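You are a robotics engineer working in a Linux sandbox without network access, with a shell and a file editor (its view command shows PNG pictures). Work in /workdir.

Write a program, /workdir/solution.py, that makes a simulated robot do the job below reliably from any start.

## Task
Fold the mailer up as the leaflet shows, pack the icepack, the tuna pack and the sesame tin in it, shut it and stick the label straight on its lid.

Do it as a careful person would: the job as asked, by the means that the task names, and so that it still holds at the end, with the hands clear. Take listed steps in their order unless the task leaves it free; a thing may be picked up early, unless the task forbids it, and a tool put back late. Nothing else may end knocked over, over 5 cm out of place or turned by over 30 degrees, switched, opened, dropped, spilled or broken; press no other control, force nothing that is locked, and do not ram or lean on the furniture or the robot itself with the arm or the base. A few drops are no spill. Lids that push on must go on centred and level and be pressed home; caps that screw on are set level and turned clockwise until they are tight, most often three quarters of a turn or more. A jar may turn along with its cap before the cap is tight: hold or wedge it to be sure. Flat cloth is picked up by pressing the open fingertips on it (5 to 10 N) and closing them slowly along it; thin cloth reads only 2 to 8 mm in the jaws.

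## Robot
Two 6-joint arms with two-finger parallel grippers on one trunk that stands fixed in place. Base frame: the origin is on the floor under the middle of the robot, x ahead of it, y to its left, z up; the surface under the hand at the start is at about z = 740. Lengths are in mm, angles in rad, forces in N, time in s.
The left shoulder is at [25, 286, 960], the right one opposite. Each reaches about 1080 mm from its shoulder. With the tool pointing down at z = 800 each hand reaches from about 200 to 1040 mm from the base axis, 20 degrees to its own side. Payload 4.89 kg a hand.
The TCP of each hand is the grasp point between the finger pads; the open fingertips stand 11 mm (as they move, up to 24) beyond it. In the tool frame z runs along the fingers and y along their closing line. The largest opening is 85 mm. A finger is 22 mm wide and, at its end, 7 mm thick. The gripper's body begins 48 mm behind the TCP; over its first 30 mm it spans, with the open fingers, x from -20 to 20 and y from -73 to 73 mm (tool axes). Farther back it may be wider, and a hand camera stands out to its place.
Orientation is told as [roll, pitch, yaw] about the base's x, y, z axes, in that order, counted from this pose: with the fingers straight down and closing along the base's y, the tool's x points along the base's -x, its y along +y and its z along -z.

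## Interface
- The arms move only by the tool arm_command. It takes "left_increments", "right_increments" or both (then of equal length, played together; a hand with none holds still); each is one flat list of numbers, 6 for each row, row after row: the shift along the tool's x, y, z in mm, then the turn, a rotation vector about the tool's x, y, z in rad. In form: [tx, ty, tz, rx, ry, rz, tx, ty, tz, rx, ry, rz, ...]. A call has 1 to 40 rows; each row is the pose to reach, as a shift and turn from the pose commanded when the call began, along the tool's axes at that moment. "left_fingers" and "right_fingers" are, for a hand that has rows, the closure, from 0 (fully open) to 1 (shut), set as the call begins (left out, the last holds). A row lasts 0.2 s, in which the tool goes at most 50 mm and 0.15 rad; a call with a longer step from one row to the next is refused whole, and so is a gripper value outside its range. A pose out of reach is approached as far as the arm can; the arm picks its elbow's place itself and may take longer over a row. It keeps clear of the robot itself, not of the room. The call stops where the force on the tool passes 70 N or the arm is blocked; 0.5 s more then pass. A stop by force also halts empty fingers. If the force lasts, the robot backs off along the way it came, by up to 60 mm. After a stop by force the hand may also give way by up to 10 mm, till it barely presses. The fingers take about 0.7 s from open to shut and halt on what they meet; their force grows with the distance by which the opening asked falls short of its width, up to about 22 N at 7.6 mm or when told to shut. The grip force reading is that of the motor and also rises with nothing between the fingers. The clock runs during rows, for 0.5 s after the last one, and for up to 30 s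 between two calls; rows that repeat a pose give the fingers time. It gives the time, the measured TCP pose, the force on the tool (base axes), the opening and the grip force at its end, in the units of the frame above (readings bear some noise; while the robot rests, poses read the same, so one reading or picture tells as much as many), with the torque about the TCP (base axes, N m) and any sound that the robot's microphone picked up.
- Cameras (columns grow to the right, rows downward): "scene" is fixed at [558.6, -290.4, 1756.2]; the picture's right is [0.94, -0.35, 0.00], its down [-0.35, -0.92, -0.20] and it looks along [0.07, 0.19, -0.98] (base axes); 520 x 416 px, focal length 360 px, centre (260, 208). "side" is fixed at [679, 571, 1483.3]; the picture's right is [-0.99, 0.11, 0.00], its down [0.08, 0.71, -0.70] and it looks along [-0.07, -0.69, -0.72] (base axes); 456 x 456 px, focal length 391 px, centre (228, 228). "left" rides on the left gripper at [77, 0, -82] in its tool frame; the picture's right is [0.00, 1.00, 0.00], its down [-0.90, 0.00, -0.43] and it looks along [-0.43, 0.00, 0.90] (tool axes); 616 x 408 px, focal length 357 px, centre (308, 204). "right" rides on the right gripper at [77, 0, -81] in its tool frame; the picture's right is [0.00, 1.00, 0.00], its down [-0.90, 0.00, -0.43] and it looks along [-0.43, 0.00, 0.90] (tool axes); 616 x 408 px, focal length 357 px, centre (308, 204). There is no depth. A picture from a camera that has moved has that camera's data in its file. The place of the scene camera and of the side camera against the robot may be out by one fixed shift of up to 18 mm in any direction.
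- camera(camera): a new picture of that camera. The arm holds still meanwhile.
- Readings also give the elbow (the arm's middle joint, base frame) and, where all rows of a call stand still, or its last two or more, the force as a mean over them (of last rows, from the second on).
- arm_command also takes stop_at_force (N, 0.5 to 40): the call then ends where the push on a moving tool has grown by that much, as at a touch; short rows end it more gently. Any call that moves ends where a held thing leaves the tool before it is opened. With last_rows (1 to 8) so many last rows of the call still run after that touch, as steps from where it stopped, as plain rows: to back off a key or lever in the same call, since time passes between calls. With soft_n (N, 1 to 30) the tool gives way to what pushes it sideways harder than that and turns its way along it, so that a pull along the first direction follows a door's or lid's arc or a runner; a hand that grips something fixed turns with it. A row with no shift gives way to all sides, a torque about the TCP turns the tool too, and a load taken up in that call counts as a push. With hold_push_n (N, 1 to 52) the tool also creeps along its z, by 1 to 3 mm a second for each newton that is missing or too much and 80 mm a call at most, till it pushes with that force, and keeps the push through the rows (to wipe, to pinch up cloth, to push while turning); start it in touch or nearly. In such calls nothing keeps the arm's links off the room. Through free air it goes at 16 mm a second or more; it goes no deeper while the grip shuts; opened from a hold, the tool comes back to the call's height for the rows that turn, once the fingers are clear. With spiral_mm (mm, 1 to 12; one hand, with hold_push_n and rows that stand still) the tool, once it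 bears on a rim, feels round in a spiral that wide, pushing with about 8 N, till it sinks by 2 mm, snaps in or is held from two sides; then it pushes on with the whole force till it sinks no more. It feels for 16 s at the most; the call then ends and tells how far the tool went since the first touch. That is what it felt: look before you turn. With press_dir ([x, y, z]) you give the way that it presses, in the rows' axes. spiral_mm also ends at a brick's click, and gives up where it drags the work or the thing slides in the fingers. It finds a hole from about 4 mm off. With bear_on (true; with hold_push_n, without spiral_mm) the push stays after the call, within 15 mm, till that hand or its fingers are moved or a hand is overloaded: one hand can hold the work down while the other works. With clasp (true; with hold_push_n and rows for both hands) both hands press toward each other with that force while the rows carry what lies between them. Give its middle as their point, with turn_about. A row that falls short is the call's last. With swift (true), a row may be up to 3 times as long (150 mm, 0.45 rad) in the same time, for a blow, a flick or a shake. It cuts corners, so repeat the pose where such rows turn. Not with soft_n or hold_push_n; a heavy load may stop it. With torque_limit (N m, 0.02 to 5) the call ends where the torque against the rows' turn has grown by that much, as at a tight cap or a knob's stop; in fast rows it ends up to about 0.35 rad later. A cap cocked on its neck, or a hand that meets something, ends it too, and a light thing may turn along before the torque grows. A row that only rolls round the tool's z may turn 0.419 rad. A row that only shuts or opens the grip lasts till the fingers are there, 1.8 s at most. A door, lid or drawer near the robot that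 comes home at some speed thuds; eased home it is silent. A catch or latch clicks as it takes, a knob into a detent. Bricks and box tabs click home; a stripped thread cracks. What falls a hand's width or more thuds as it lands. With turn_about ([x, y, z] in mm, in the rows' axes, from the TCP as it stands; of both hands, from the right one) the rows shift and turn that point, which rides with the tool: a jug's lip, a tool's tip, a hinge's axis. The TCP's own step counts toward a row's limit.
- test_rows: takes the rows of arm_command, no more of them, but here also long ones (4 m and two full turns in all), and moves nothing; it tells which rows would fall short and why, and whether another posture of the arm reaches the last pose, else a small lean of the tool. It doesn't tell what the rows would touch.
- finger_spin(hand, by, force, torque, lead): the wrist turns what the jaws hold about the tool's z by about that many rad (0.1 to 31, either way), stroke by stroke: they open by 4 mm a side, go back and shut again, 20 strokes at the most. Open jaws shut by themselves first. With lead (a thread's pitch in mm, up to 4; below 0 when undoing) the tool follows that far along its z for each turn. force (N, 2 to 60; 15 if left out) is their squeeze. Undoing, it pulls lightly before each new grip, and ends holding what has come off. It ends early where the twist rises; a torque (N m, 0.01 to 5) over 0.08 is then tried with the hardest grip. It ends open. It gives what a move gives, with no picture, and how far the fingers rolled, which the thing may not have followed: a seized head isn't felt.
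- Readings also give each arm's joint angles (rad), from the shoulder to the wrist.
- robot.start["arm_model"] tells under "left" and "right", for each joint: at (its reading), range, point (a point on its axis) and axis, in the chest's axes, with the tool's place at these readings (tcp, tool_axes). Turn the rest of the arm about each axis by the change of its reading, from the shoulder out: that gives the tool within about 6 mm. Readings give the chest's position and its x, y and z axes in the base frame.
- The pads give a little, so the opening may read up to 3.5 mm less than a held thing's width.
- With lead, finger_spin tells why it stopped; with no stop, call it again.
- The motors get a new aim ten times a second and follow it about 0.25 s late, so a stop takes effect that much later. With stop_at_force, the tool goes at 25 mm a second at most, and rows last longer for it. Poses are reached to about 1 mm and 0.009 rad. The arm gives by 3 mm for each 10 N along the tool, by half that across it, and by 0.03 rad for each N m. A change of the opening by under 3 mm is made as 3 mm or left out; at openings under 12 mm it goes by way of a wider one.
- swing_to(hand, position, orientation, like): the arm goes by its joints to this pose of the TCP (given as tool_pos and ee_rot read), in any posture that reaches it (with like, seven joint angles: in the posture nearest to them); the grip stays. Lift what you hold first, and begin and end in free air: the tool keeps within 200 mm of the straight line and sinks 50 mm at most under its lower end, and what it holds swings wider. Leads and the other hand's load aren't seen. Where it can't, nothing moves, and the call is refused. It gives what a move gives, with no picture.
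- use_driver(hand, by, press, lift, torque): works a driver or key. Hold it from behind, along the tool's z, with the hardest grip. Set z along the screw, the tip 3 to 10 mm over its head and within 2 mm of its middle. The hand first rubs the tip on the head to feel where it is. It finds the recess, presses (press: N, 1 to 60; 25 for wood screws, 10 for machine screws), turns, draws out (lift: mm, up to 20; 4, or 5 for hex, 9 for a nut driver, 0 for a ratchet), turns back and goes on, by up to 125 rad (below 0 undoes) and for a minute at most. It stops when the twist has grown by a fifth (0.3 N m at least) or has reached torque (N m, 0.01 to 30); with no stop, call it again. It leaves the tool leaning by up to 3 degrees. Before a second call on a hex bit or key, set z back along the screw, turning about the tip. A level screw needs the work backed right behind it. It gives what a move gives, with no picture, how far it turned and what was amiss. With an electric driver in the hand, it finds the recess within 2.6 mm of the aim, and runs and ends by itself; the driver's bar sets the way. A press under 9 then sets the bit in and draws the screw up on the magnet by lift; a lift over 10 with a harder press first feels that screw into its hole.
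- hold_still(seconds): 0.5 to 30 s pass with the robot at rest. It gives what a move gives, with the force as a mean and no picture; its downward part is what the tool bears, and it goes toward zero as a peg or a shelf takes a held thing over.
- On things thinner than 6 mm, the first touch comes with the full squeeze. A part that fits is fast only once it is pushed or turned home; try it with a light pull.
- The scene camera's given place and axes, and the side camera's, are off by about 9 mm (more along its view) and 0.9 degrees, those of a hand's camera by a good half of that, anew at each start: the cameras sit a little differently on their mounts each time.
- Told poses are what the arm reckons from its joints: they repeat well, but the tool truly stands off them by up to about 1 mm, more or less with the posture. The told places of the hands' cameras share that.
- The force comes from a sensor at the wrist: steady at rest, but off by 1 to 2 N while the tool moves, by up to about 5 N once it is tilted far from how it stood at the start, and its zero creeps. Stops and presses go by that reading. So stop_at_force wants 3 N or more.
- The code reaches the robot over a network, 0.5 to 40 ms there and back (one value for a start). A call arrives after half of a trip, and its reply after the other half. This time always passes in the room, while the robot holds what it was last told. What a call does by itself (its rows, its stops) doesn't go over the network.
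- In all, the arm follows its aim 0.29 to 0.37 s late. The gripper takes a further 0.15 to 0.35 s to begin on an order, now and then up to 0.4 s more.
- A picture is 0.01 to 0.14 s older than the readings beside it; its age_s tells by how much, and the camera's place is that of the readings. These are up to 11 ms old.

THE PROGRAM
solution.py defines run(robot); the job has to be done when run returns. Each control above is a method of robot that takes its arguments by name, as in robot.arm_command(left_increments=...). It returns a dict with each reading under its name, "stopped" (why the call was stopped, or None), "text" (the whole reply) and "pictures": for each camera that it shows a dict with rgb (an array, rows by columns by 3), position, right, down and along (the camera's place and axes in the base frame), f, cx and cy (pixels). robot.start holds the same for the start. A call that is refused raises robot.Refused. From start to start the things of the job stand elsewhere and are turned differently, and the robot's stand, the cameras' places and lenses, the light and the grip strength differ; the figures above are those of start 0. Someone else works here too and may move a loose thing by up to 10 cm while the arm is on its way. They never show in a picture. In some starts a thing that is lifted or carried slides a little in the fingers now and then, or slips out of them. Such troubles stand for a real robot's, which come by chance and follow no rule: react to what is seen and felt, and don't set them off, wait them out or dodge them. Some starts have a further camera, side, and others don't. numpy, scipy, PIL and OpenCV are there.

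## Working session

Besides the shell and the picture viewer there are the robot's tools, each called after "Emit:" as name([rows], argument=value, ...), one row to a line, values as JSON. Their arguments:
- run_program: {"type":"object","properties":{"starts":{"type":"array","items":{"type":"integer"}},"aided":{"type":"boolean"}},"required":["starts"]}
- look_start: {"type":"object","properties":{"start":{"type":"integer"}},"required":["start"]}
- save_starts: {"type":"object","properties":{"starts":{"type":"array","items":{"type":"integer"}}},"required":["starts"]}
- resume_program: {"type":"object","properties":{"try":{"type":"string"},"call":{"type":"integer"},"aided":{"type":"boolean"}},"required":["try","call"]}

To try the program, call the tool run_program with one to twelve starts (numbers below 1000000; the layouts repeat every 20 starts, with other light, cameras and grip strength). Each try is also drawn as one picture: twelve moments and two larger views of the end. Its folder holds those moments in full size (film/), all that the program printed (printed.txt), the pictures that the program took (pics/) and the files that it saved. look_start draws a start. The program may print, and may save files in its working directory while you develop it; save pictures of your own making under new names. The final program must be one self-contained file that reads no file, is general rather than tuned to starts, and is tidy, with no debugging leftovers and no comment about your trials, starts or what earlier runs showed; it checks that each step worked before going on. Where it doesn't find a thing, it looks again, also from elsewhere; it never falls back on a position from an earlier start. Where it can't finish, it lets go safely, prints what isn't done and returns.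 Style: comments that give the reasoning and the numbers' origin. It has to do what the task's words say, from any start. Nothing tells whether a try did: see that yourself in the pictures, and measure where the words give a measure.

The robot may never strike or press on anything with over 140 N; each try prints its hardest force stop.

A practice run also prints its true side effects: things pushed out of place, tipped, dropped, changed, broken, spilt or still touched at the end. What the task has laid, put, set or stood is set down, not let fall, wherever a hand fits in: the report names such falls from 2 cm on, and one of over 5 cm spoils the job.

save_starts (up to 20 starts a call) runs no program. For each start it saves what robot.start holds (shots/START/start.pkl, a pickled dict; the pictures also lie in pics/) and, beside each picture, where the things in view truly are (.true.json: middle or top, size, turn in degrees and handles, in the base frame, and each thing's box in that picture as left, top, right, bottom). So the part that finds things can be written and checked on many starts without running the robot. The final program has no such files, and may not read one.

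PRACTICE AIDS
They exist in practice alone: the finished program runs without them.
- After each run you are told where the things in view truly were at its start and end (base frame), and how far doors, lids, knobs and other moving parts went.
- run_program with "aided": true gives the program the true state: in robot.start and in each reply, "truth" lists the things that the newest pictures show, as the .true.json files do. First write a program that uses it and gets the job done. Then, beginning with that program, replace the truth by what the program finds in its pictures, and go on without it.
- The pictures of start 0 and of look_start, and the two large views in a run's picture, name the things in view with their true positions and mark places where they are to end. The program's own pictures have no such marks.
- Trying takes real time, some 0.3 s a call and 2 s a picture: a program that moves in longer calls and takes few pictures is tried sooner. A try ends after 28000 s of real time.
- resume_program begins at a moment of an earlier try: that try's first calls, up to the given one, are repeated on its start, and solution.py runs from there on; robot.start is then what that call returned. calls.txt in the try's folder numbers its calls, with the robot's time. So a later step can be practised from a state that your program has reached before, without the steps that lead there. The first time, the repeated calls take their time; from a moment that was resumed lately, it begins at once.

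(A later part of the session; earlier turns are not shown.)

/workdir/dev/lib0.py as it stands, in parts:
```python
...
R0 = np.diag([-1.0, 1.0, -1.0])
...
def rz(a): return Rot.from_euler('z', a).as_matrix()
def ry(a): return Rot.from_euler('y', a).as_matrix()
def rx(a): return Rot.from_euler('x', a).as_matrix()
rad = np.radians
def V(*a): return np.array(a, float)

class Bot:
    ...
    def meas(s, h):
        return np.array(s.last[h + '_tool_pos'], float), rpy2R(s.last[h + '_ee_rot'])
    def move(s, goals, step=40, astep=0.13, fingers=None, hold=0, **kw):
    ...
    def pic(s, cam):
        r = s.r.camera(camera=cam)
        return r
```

View /tmp/a.png

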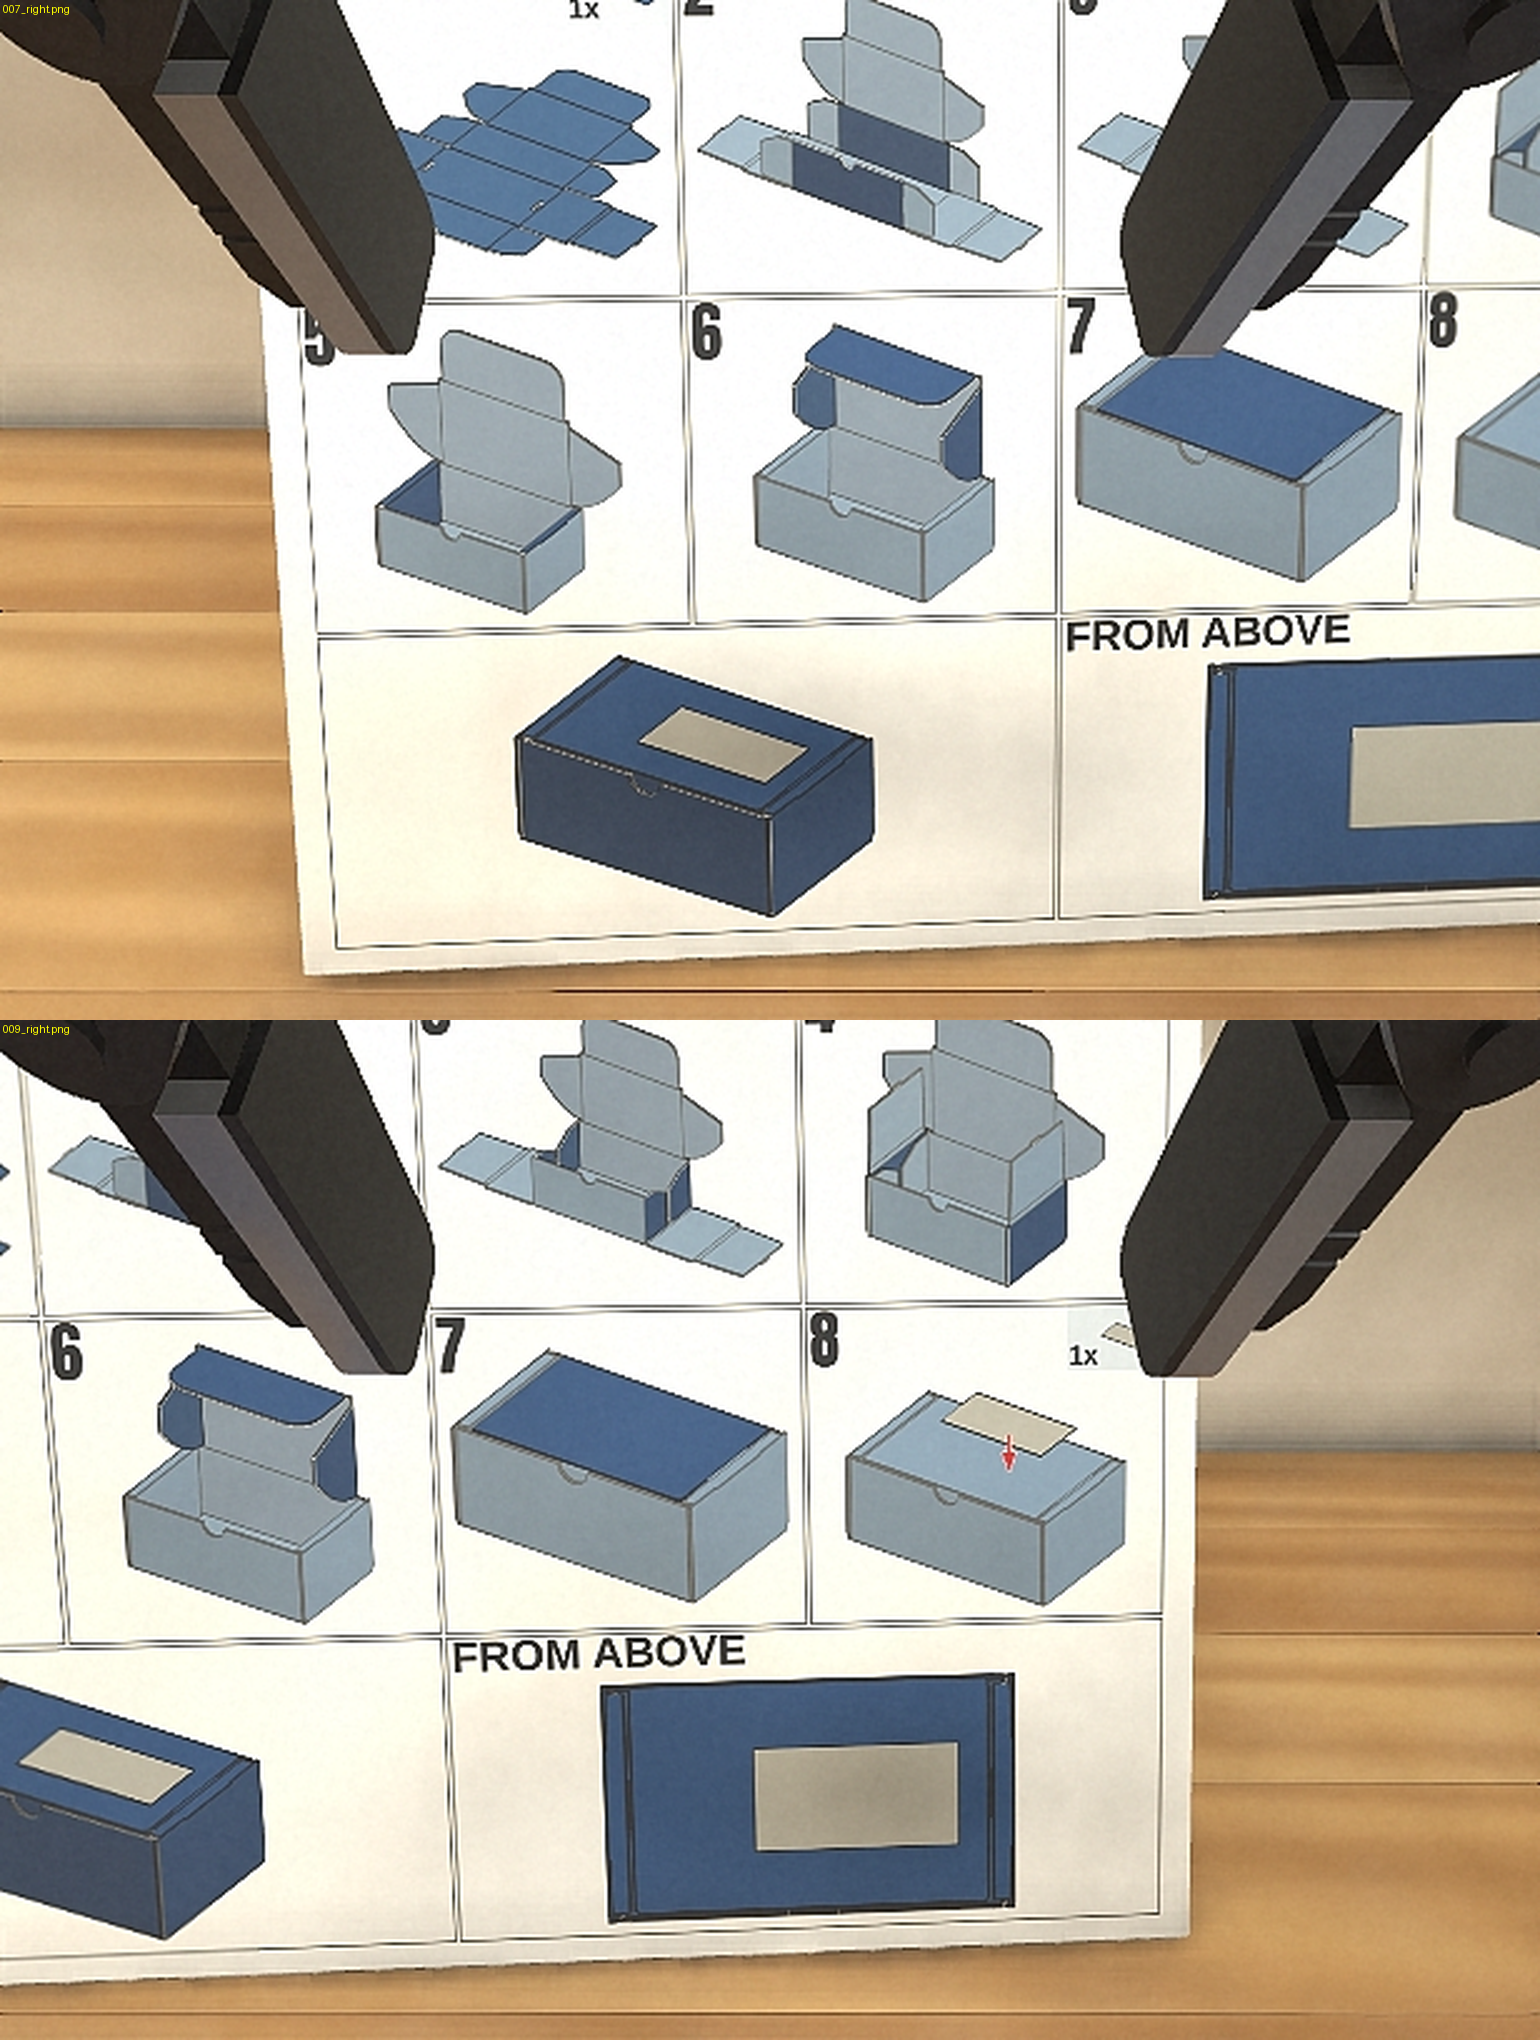

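View /tmp/b.png

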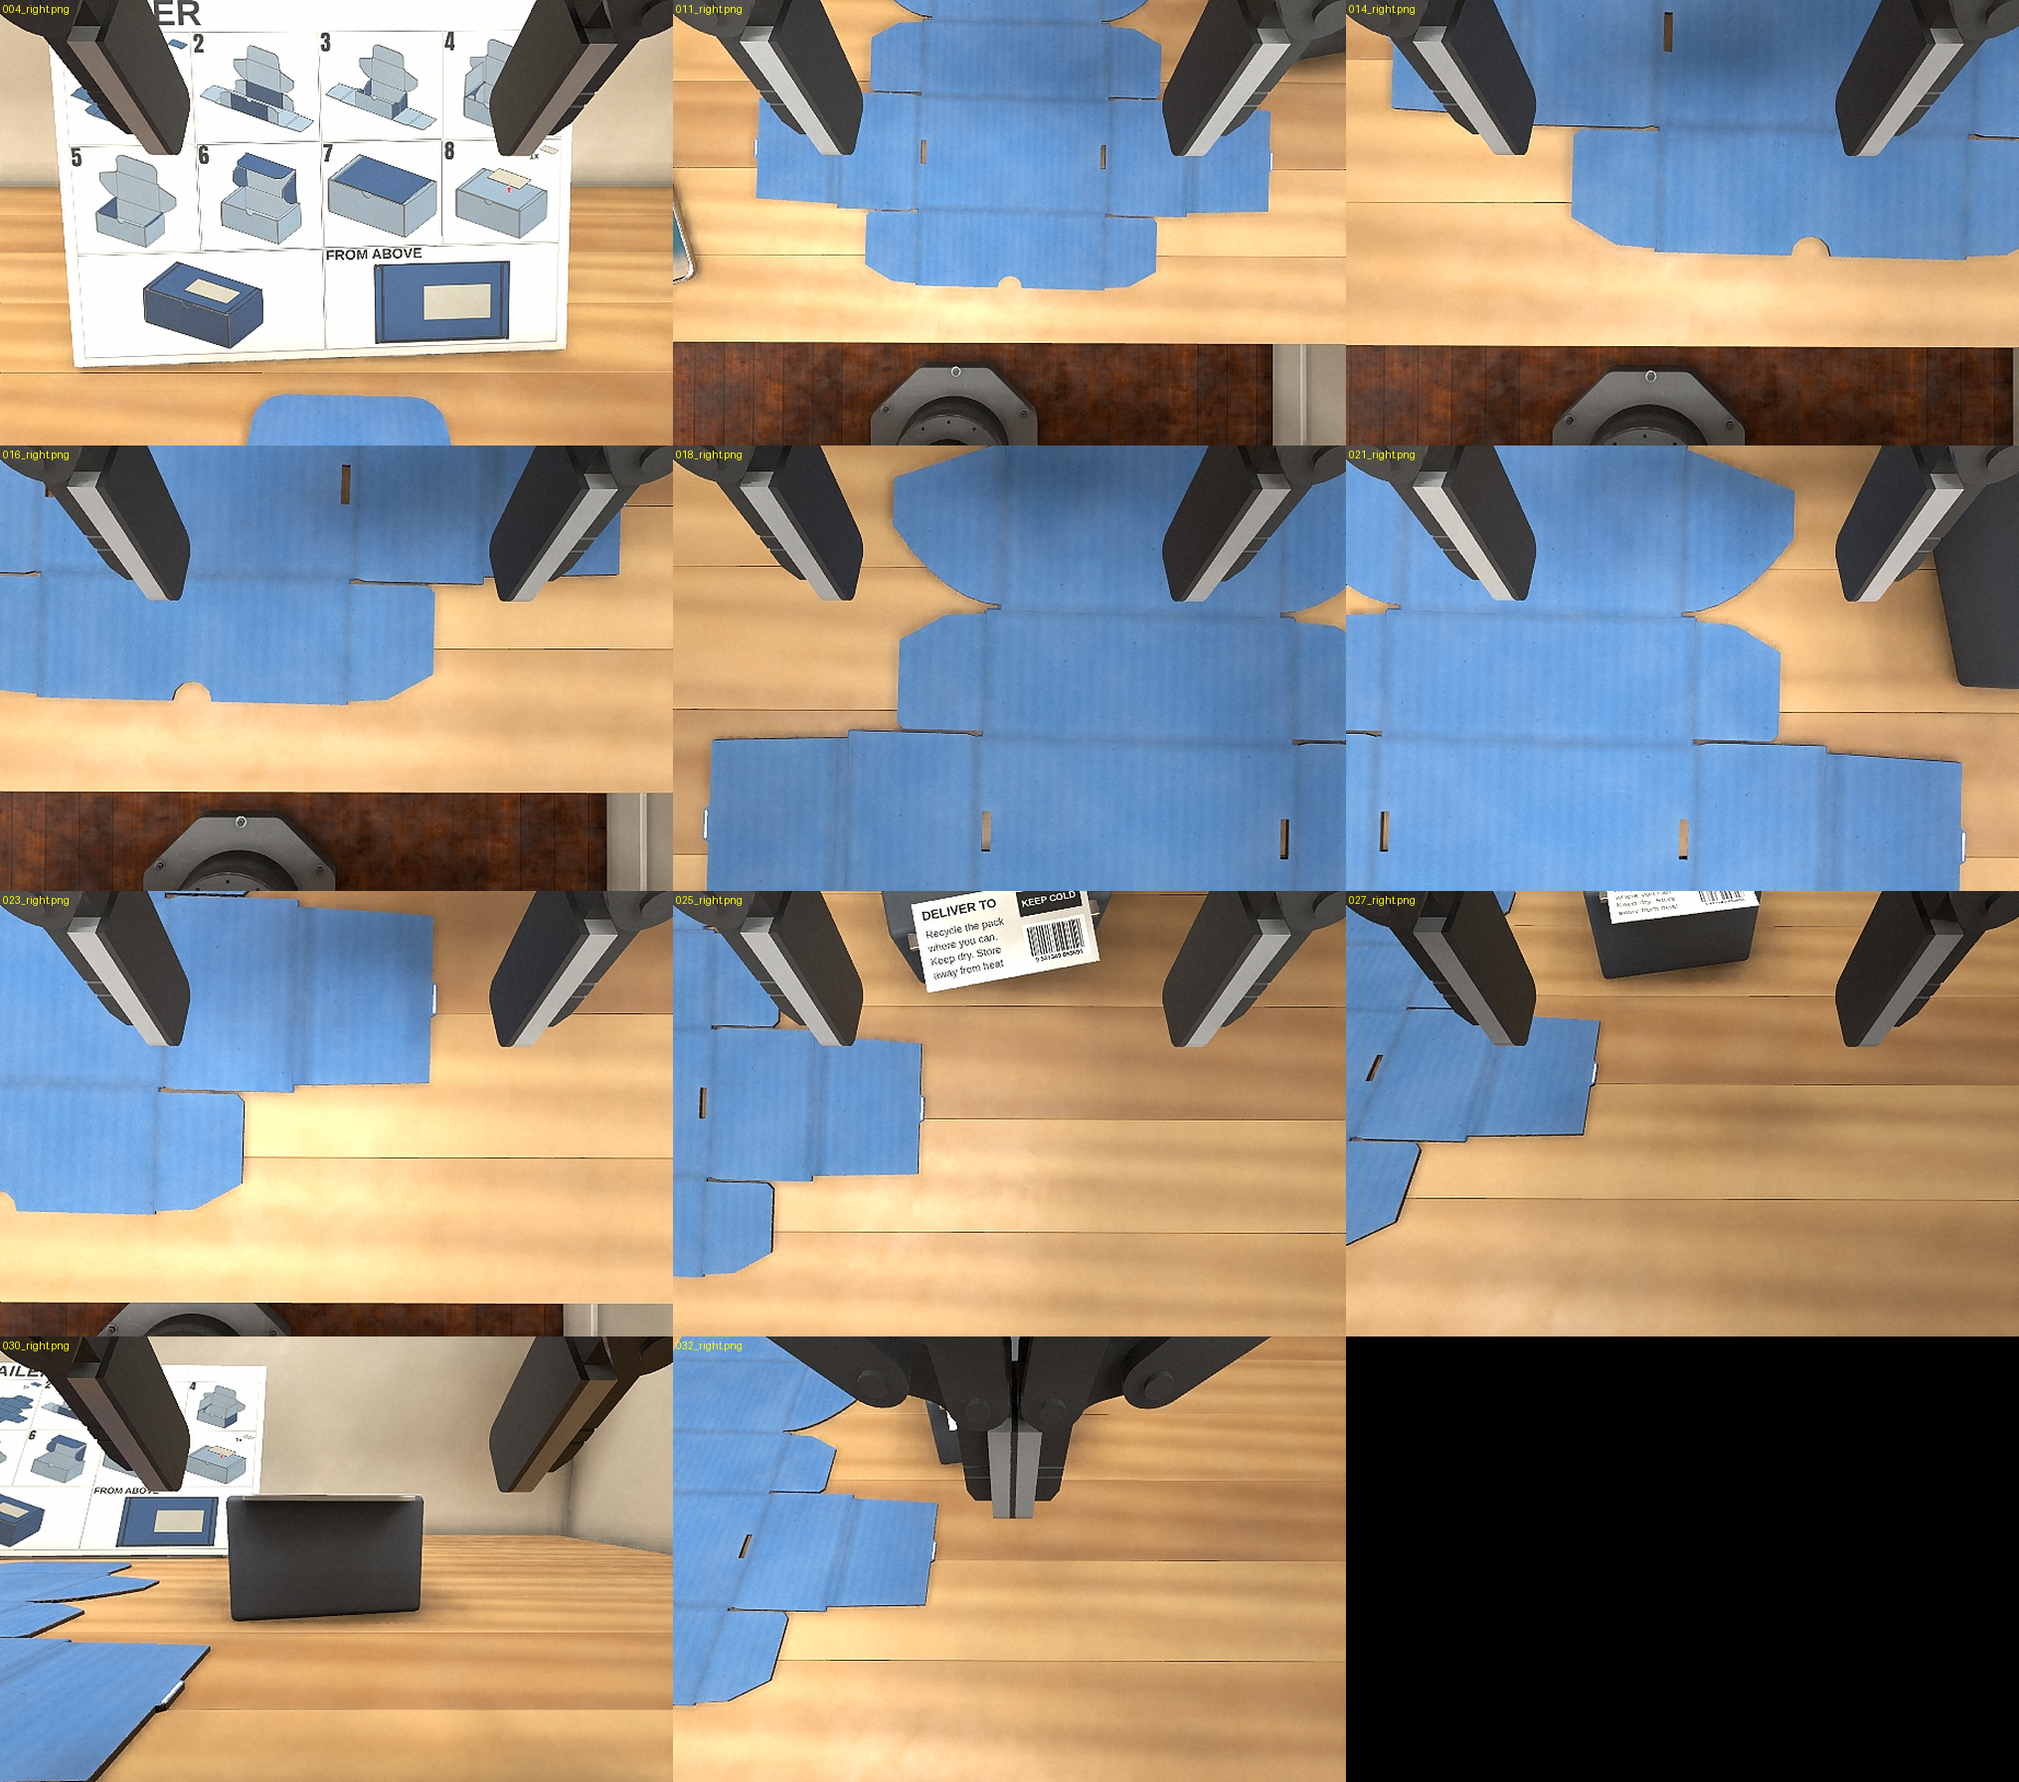

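```bash
cd /workdir; python3 -c "import mujoco" ; python3 -c "import matplotlib"; python3 -c "import numba"; which gcc g++ cc; cat > dev/ortho.py <<'E'
import pickle,numpy as np,cv2
out=pickle.load(open('runs/003_start0/out.pkl','rb'))
print(out[5].keys(), out[5]['truth'] if 'truth' in out[5] else None)
def ortho(p,c,yaw,z,xs,ys):
    X,Y=np.meshgrid(xs,ys,indexing='ij')
    P=np.stack([c[0]+X*np.cos(yaw)-Y*np.sin(yaw),c[1]+X*np.sin(yaw)+Y*np.cos(yaw),X*0+z],-1)-np.array(p['position'])
    d=P@np.array(p['along']);u=P@np.array(p['right'])/d*p['f']+p['cx'];v=P@np.array(p['down'])/d*p['f']+p['cy']
    return cv2.remap(p['rgb'],(u-.5).astype('f4'),(v-.5).astype('f4'),cv2.INTER_CUBIC)
S=3
xs=np.arange(300,-140,-1/S);ys=np.arange(260,-260,-1/S)
for i in (0,4,7,8):
    im=ortho(out[i]['pictures']['right'],(672,-151),np.radians(-1.3),743,xs,ys).copy()
    for x in range(-140,301,20):
        r=int((300-x)*S);cv2.line(im,(0,r),(im.shape[1],r),(255,255,255) if x%100 else (255,0,0),1) if 0 else None
        for y in range(-260,261,20):
            cv2.circle(im,(int((260-y)*S),r),1,(255,255,255) if (x%100 or y%100) else (255,0,0),2)
    cv2.imwrite(f'/tmp/o{i}.png',im[...,::-1])
E
python3 dev/ortho.py
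```

```text
dict_keys(['stopped', 'text', 'taken', 'truth', 'pictures']) [{'name': 'mailer', 'centre': [672.0, -151.0, 741.0], 'size': [176.0, 103.0, 3.0], 'yaw': -91.0, 'tilt': 0, 'foot_top_z': [740.0, 743.0]}, {'name': 'icepack', 'centre': [584.0, 214.0, 752.0], 'size': [105.0, 52.0, 16.0], 'yaw': 107.0, 'tilt': 0, 'foot_top_z': [744.0, 760.0]}, {'name': 'mailer inside', 'top': [676.0, -151.0, 743.0], 'size': [132.0, 76.0], 'yaw': -91.0}, {'name': 'tuna pack', 'centre': [743.0, 262.0, 752.0], 'size': [100.0, 48.0, 16.0], 'yaw': 107.0, 'tilt': 0, 'foot_top_z': [744.0, 760.0]}, {'name': 'sesame tin', 'centre': [664.0, 238.0, 752.0], 'size': [50.0, 50.0, 16.0], 'yaw': 107.0, 'tilt': 0, 'foot_top_z': [744.0, 760.0]}, {'name': 'label', 'centre': [756.0, -445.0, 815.0], 'size': [90.0, 46.0, 0.0], 'yaw': -79.0, 'tilt': 0, 'foot_top_z': [815.0, 816.0]}, {'name': 'mailer left front ear', 'centre': [590.0, -42.0, 741.0], 'handles': [[594.0, -25.0, 741.0]], 'moves': 'turns', 'axis': [1.0, -0.02, 0.0], 'pivot': [587.0, -64.0, 741.0], 'now': -0.0, 'shut_open': [90.0, 0.0]}, {'name': 'mailer front wall', 'centre': [586.0, -149.0, 741.0], 'moves': 'turns', 'axis': [0.02, 1.0, 0.0], 'pivot': [621.0, -150.0, 741.0], 'now': 0.0, 'shut_open': [90.0, 0.0]}, {'name': 'mailer left outer wall', 'centre': [675.0, -28.0, 741.0], 'moves': 'turns', 'axis': [1.0, -0.02, 0.0], 'pivot': [674.0, -63.0, 741.0], 'now': -0.0, 'shut_open': [90.0, 0.0]}, {'name': 'mailer left wall top', 'centre': [676.0, 11.0, 741.0], 'moves': 'turns', 'axis': [1.0, -0.02, 0.0], 'pivot': [676.0, 7.0, 741.0], 'now': -0.0, 'shut_open': [90.0, 0.0]}, {'name': 'mailer left inner wall', 'centre': [677.0, 48.0, 741.0], 'handles': [[678.0, 75.0, 741.0]], 'moves': 'turns', 'axis': [1.0, -0.02, 0.0], 'pivot': [676.0, 14.0, 741.0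], 'now': -0.0, 'shut_open': [90.0, 0.0]}, {'name': 'mailer left back ear', 'centre': [760.0, -46.0, 741.0], 'handles': [[756.0, -29.0, 741.0]], 'moves': 'turns', 'axis': [1.0, -0.02, 0.0], 'pivot': [762.0, -68.0, 741.0], 'now': 0.0, 'shut_open': [90.0, 0.0]}, {'name': 'mailer back wall', 'centre': [759.0, -153.0, 741.0], 'moves': 'turns', 'axis': [-0.02, -1.0, 0.0], 'pivot': [724.0, -152.0, 741.0], 'now': -0.0, 'shut_open': [90.0, 0.0]}, {'name': 'mailer right front ear', 'centre': [585.0, -257.0, 741.0], 'handles': [[588.0, -274.0, 741.0]], 'moves': 'turns', 'axis': [-1.0, 0.02, 0.0], 'pivot': [583.0, -234.0, 741.0], 'now': -0.0, 'shut_open': [90.0, 0.0]}, {'name': 'mailer right outer wall', 'centre': [669.0, -275.0, 741.0], 'moves': 'turns', 'axis': [-1.0, 0.02, 0.0], 'pivot': [670.0, -240.0, 741.0], 'now': -0.0, 'shut_open': [90.0, 0.0]}, {'name': 'mailer right back ear', 'centre': [755.0, -261.0, 741.0], 'handles': [[751.0, -278.0, 741.0]], 'moves': 'turns', 'axis': [-1.0, 0.02, 0.0], 'pivot': [758.0, -238.0, 741.0], 'now': 0.0, 'shut_open': [90.0, 0.0]}]Traceback (most recent call last):
  File "<string>", line 1, in <module>
    import matplotlib
ModuleNotFoundError: No module named 'matplotlib'
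Traceback (most recent call last):
  File "<string>", line 1, in <module>
    import numba
ModuleNotFoundError: No module named 'numba'
which: no gcc in (/usr/local/sbin:/usr/local/bin:/usr/sbin:/usr/bin:/sbin:/bin)
which: no g++ in (/usr/local/sbin:/usr/local/bin:/usr/sbin:/usr/bin:/sbin:/bin)
which: no cc in (/usr/local/sbin:/usr/local/bin:/usr/sbin:/usr/bin:/sbin:/bin)
```

View /tmp/o0.png

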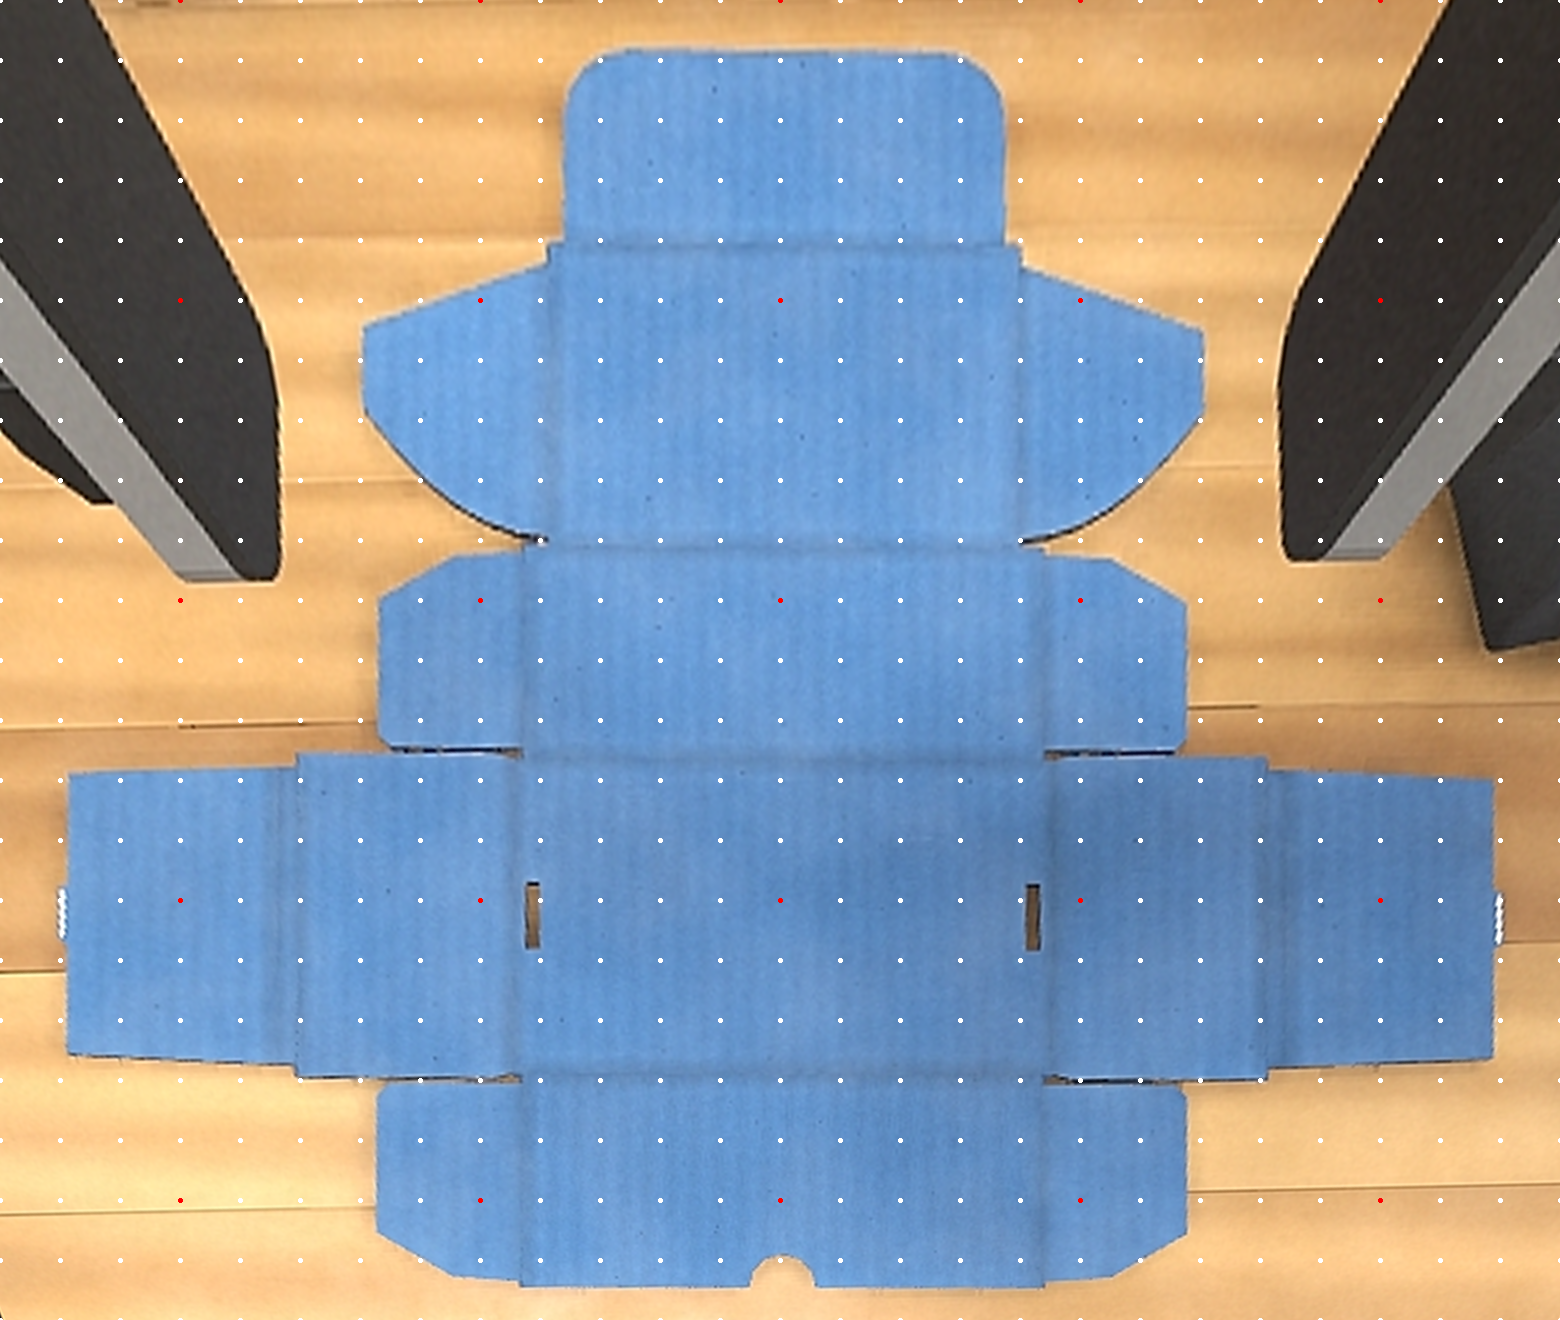

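```bash
cd /workdir; python3 -c "import mujoco;print(mujoco.__version__)"; cat > dev/e2.py <<'E'
def run(robot):
    b = Bot(robot)
    out = []
    def snap(c):
        r = b.pic(c); r['state']=b.last; out.append(r)
    # right camera looks along +y at the upright left gripper
    Rc = rz(rad(90)) @ ry(rad(-64.5)) @ R0
    b.move({'left': [(V(650, 150, 950), rz(rad(90))@R0)], 'right': [(V(650, -200, 1000), rz(rad(90))@R0)]})
    r=b.move({'right': [(V(650, -50, 1020), Rc)]},hold=2); print(r['text'])
    for f in (0,0.5,0.8,1):
        r=b.move({'left': [b.cmd['left']]},fingers={'left':f},hold=5); snap('right'); print(f,r['left_finger_gap'],r['left_gripper_force'])
    b.move({'left': [(V(650, 150, 950), R0)]},hold=2); snap('right')
    b.move({'left': [(V(650, 250, 900), R0)]},hold=2); snap('right')
    b.move({'left': [(V(650, 250, 900), rz(rad(90))@R0)]},hold=2); snap('right')
    snap('scene'); snap('side')
    pickle.dump(out, open('out.pkl', 'wb'))
E
cat dev/lib0.py dev/e2.py > solution.py
```

```text
3.10.0
```

Emit:
run_program(starts=[0], aided=true)

```text
start 0: the program ran to its end; ended at 24 s after 18 calls; force stops 0; side effects: none; picture: runs/004_start0/film.png
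truly, at the start (base frame, mm): mailer middle [672.0, -151.0, 741.0], turned -91.0 degrees; icepack middle [584.0, 214.0, 752.0], turned 107.0 degrees; mailer inside top [676.0, -151.0, 743.0], turned -91.0 degrees; tuna pack middle [743.0, 262.0, 752.0], turned 107.0 degrees; sesame tin middle [664.0, 238.0, 752.0], turned 107.0 degrees; label middle [756.0, -445.0, 815.0], turned -79.0 degrees; mailer right front ear middle [585.0, -257.0, 741.0], turned to -0.0 degrees (shut 90.0, open 0.0); mailer right wall top middle [669.0, -313.0, 741.0], turned to -0.0 degrees (shut 90.0, open 0.0); mailer right inner wall middle [668.0, -350.0, 741.0], turned to -0.0 degrees (shut 90.0, open 0.0); mailer right outer wall middle [669.0, -275.0, 741.0], turned to -0.0 degrees (shut 90.0, open 0.0); mailer front wall middle [586.0, -149.0, 741.0], turned to 0.0 degrees (shut 90.0, open 0.0); goods tray middle [664.0, 238.0, 744.0], turned 107.0 degrees; mailer left inner wall middle [677.0, 48.0, 741.0], turned to -0.0 degrees (shut 90.0, open 0.0); mailer right back ear middle [755.0, -261.0, 741.0], turned to 0.0 degrees (shut 90.0, open 0.0); mailer left wall top middle [676.0, 11.0, 741.0], turned to -0.0 degrees (shut 90.0, open 0.0); mailer left front ear middle [590.0, -42.0, 741.0], turned to -0.0 degrees (shut 90.0, open 0.0)
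truly, at the end (base frame, mm): mailer middle [672.0, -151.0, 741.0], turned -91.0 degrees; icepack middle [584.0, 214.0, 752.0], turned 107.0 degrees; mailer inside top [676.0, -151.0, 743.0], turned -91.0 degrees; tuna pack middle [743.0, 262.0, 752.0], turned 107.0 degrees; sesame tin middle [664.0, 238.0, 752.0], turned 107.0 degrees; label middle [756.0, -445.0, 815.0], turned -79.0 degrees; goods tray middle [664.0, 238.0, 744.0], turned 107.0 degrees; mailer left inner wall middle [677.0, 48.0, 741.0], turned to -0.0 degrees (shut 90.0, open 0.0); mailer left outer wall middle [675.0, -28.0, 741.0], turned to -0.0 degrees (shut 90.0, open 0.0); mailer left front ear middle [590.0, -42.0, 741.0], turned to -0.0 degrees (shut 90.0, open 0.0); mailer left wall top middle [676.0, 11.0, 741.0], turned to -0.0 degrees (shut 90.0, open 0.0); mailer left back ear middle [760.0, -46.0, 741.0], turned to 0.0 degrees (shut 90.0, open 0.0); mailer front wall middle [586.0, -149.0, 741.0], turned to 0.0 degrees (shut 90.0, open 0.0); mailer back wall middle [759.0, -153.0, 741.0], turned to -0.0 degrees (shut 90.0, open 0.0); mailer left lid wing middle [845.0, -53.0, 741.0], turned to 0.0 degrees (shut 90.0, open 0.0); mailer lid middle [844.0, -155.0, 741.0], turned to -0.0 degrees (shut 90.0, open 0.0)
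truly, parts that move: mailer right front ear turns from 90 (shut) to 0 (open) degrees: -0 at the start, -0 to -0 on the way, -0 at the end; mailer right wall top turns from 90 (shut) to 0 (open) degrees: -0 at the start, -0 to -0 on the way, -0 at the end; mailer right inner wall turns from 90 (shut) to 0 (open) degrees: -0 at the start, -0 to -0 on the way, -0 at the end; mailer right outer wall turns from 90 (shut) to 0 (open) degrees: -0 at the start, -0 to -0 on the way, -0 at the end; mailer front wall turns from 90 (shut) to 0 (open) degrees: 0 at the start, 0 to 0 on the way, 0 at the end; mailer left inner wall turns from 90 (shut) to 0 (open) degrees: -0 at the start, -0 to -0 on the way, -0 at the end; mailer right back ear turns from 90 (shut) to 0 (open) degrees: 0 at the start, 0 to 0 on the way, 0 at the end; mailer left wall top turns from 90 (shut) to 0 (open) degrees: -0 at the start, -0 to -0 on the way, -0 at the end
clock: 6.2
left_tool_pos: [649.7, 150.0, 950.1]
left_ee_rot: [0.004, 0.002, 1.567]
left_contact_force: [-0.3, -0.1, 0.0]
left_mean force: [-0.51, 0.03, -0.08]
left_moment: [-0.02, -0.02, -0.01]
left_finger_gap: 85.1
left_gripper_force: 0.0
left_joint angles: [0.22, 0.424, 0.0, 1.552, 1.974, 1.569, 1.789]
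left_elbow: [228.9, 375.0, 1347.0]
right_tool_pos: [650.2, -49.8, 1020.5]
right_ee_rot: [-0.005, -1.124, 1.579]
right_contact_force: [-0.1, -0.4, 2.7]
right_mean force: [-0.26, 0.03, 2.99]
right_moment: [-0.32, -0.01, -0.02]
right_finger_gap: 85.1
right_gripper_force: 0.0
right_joint angles: [0.03, 0.428, 0.0, 1.765, 2.251, 0.449, -1.506]
right_elbow: [235.9, -408.0, 1347.0]
right joints allow a turn about the tool's z of: [4.538, -1.571]
chest position: [0.1, -0.0, 960.0]
chest axes: [[1.0, 0.0, 0.0], [0.0, 1.0, 0.0], [0.0, 0.0, 1.0]]
0 85.1 0.1
0.5 42.5 0.1
0.8 17.8 0.1
1 0.0 17.9
```

```bash
cd /workdir; cat > dev/g.py <<'E'
import pickle,numpy as np,cv2,sys
sys.path.insert(0,'dev')
from lib0 import *
out=pickle.load(open('runs/004_start0/out.pkl','rb'))
ims=[]
S=2.6
for i in (0,1,3,4,5,6):
    p=out[i]['pictures']['right']; st=out[i]['state']
    t=np.array(st['left_tool_pos'])
    zs=np.arange(190,-40,-1/S); xs=np.arange(-120,120,1/S)
    Z,X=np.meshgrid(zs,xs,indexing='ij')
    P=np.stack([t[0]+X,t[1]+0*X-(11 if i!=4 and i!=5 else 0),t[2]+Z],-1)-np.array(p['position'])
    d=P@np.array(p['along']);u=P@np.array(p['right'])/d*p['f']+p['cx'];v=P@np.array(p['down'])/d*p['f']+p['cy']
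    im=cv2.remap(p['rgb'],(u-.5).astype('f4'),(v-.5).astype('f4'),cv2.INTER_CUBIC)
    im=(255*(im/255.)**0.6).astype('u1')
    for z in range(-40,191,10):
        for x in range(-120,121,10):
            cv2.circle(im,(int((x+120)*S),int((190-z)*S)),1,(255,255,0) if (x%50 or z%50) else (255,0,0),-1 if (x%50 or z%50) else 2)
    ims.append(im)
cv2.imwrite('/tmp/a.png',np.vstack([np.hstack(ims[:3]),np.hstack(ims[3:])])[...,::-1])
E
python3 dev/g.py
```

```text
(no output)
```

View /tmp/a.png

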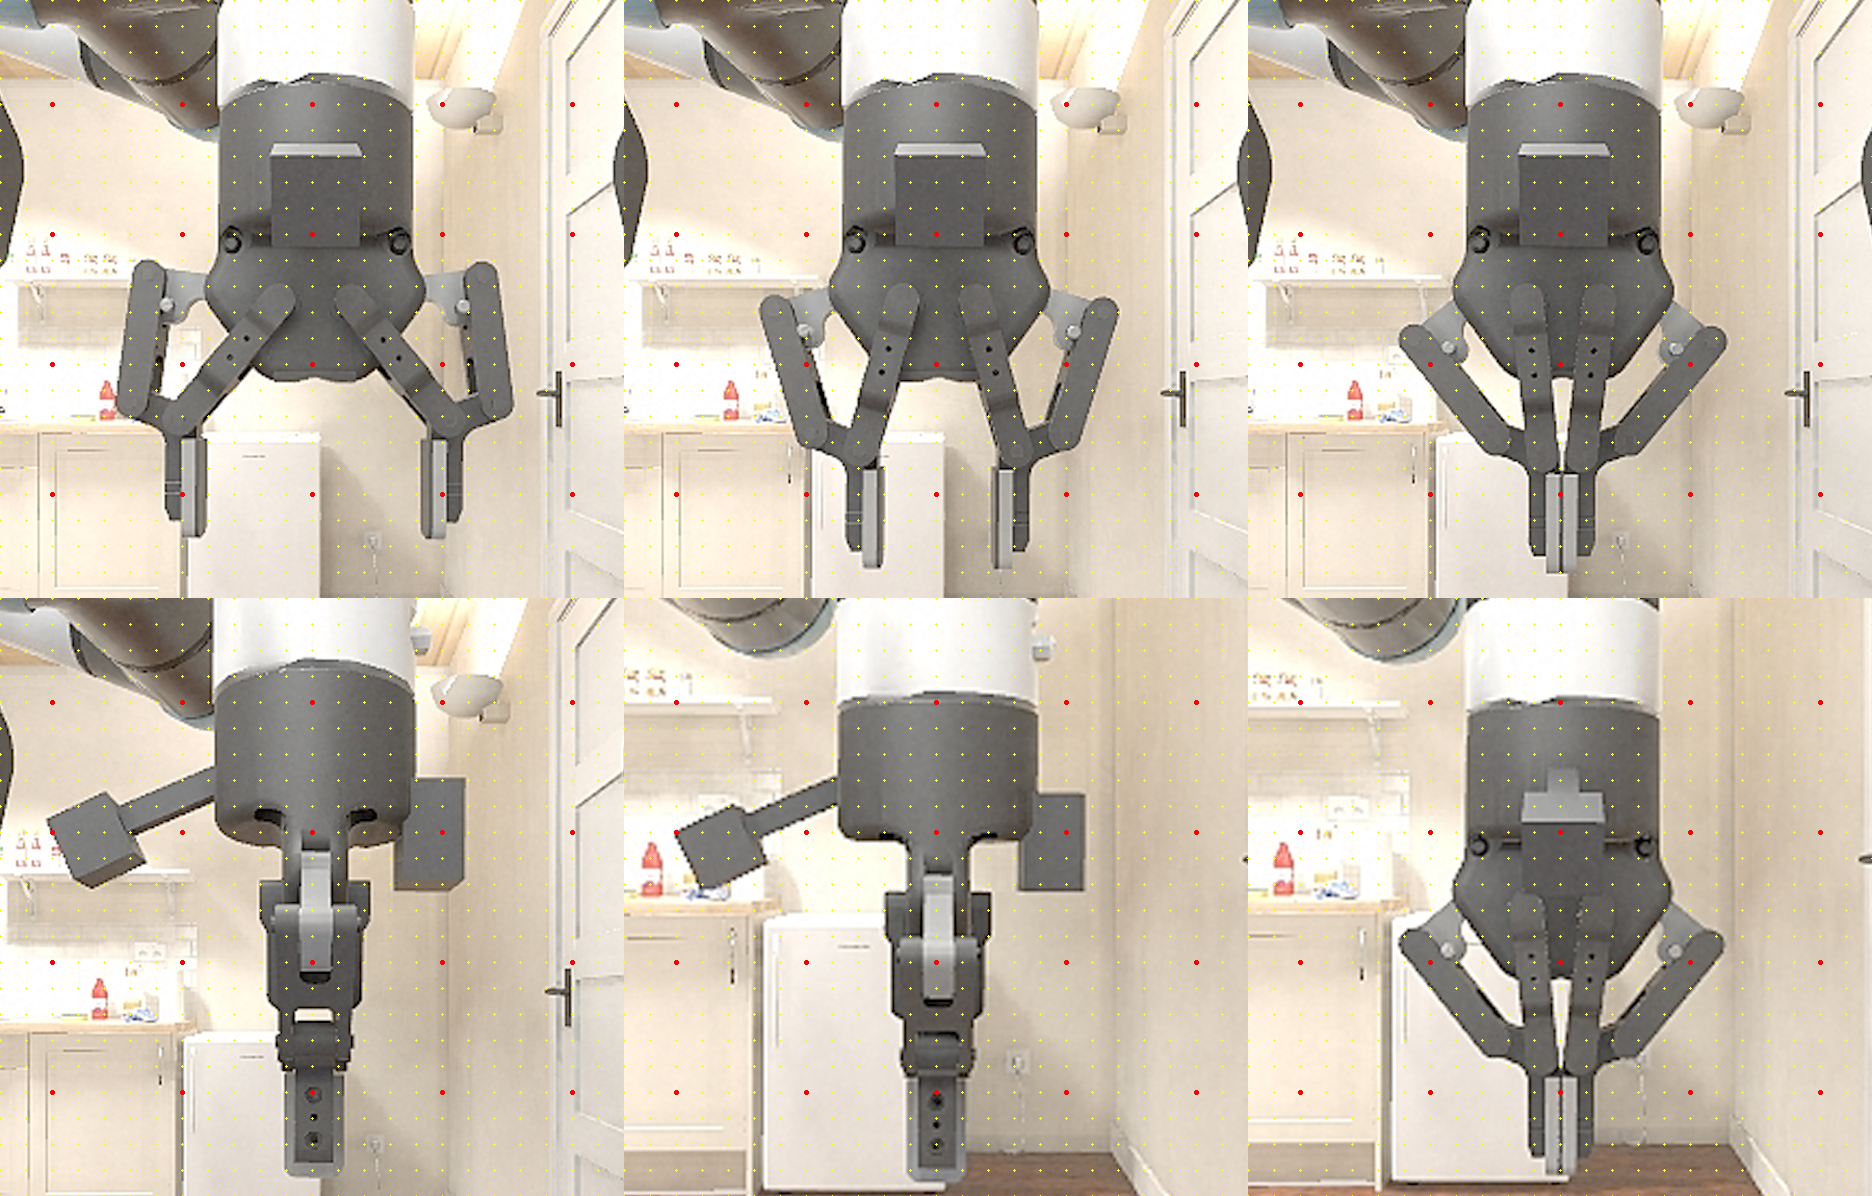

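```bash
cd /workdir; cat > dev/lib1.py <<'E'
SHORT={'mailer front wall':'FW','mailer back wall':'BW','mailer lid':'LID','mailer tuck flap':'TUCK'}
for s_,c_ in (('left','L'),('right','R')):
    for n_,k_ in (('front ear','fe'),('back ear','be'),('outer wall','out'),('wall top','top'),('inner wall','in'),('lid wing','wing')):
        SHORT[f'mailer {s_} {n_}']=c_+k_
def unit(v):
    v=np.array(v,float); return v/np.linalg.norm(v)
def frame(z,y=None,x=None):
    z=unit(z)
    if y is not None:
        y=np.array(y,float); y=unit(y-z*(y@z)); x=np.cross(y,z)
    else:
        x=np.array(x,float); x=unit(x-z*(x@z)); y=np.cross(z,x)
    return np.stack([x,y,z],1)
class X(Bot):
    def __init__(s,robot):
        super().__init__(robot); s.out=[]; s.T={}
        s.setM()
    def truth(s,r=None):
        r=r or s.last
        return {t['name']:t for t in r.get('truth',[])}
    def setM(s,c=None,yaw=None):
        if c is None:
            t=s.truth()['mailer']; c=t['centre']; yaw=rad(t['yaw']+90)
        s.c=V(c[0],c[1],740); s.M=rz(yaw)
    def P(s,tip,R,off=(0,0,24)):
        Rw=s.M@R
        return (s.c+s.M@np.array(tip,float)-Rw@np.array(off,float),Rw)
    def tip(s,h,off=(0,0,24),cmd=False):
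        p,R=s.cmd[h] if cmd else s.meas(h)
        return s.M.T@(p+R@np.array(off,float)-s.c)
    def log(s,tag,hs=('left','right')):
        r=s.last; T=s.truth()
        o=f"[{tag}] t={r['clock']}"
        if r['stopped']: o+=f" STOP({r['stopped']})"
        for h in hs:
            F=s.M.T@np.array(r.get(h+'_mean force',r[h+'_contact_force']))
            o+=f" | {h[0]} tip{np.round(s.tip(h),1)} e{np.round(s.tip(h)-s.tip(h,cmd=True),1)} F{np.round(F,1)} g{r[h+'_finger_gap']}"
        if 'mailer' in T: o+=f" | M{T['mailer']['centre']} {T['mailer']['yaw']} t{T['mailer']['tilt']}"
        o+=' '+' '.join(f"{k}={T[n]['now']:.0f}" for n,k in SHORT.items() if n in T and abs(T[n]['now'])>0.5)
        for k in r:
            if 'sound' in k or 'hear' in k: o+=f" {k}:{r[k]}"
        print(o)
    def snap(s,*cams):
        for c in cams:
            r=s.pic(c); r['state']={k:v for k,v in s.last.items() if k!='pictures'}; s.out.append(r)
            if 'truth' in r: s.last['truth']=r['truth']
    def save(s): pickle.dump(s.out,open('out.pkl','wb'))
np.set_printoptions(suppress=True,linewidth=200)
E
cat > dev/e3.py <<'E'
def run(robot):
    b = X(robot); b.setM((672,-151),rad(-1.3))
    RL=rx(rad(-35))@R0   # leans to the left
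    RR=rx(rad(25))@R0
    b.move({'right':[b.P((-135,-60,120),RR)],'left':[b.P((15,60,120),RL)]},fingers={'left':1,'right':1}); b.log('above')
    b.move({'left':[b.P((15,50,15),RL)]}); b.log('low')
    r=b.move({'left':[b.P((15,50,-8),RL)]},step=3,stop_at_force=15); b.log('press'); print(r['text'])
    b.move({'left':[b.cmd['left']]},hold=3); b.log('still')
    b.move({'right':[b.P((-140,-50,15),RR)]}); b.log('low')
    r=b.move({'right':[b.P((-140,-50,-8),RR)]},step=2,stop_at_force=4); b.log('touch')
    b.move({'right':[b.cmd['right']]},hold=3); b.log('still')
    z=b.tip('right')[2]+0.8
    b.move({'right':[b.P((-140,-50,z),RR)]},hold=2); b.log('up')
    r=b.move({'right':[b.P((-125,-50,z),RR)]},step=1,stop_at_force=5); b.log('edge')
    b.move({'right':[b.cmd['right']]},hold=3); b.log('still')
    b.snap('right','scene')
    t=b.tip('right'); 
    for a in (5,10,20,30,45):
        a=rad(a); r_=69
        b.move({'right':[b.P(t+V(70.5-r_*np.cos(a),0,r_*np.sin(a)),RR)]},step=3,hold=2); b.log('lift')
    b.snap('right','scene','side'); b.log('x')
    b.save()
E
cat dev/lib0.py dev/lib1.py dev/e3.py > solution.py
```

```text
(no output)
```

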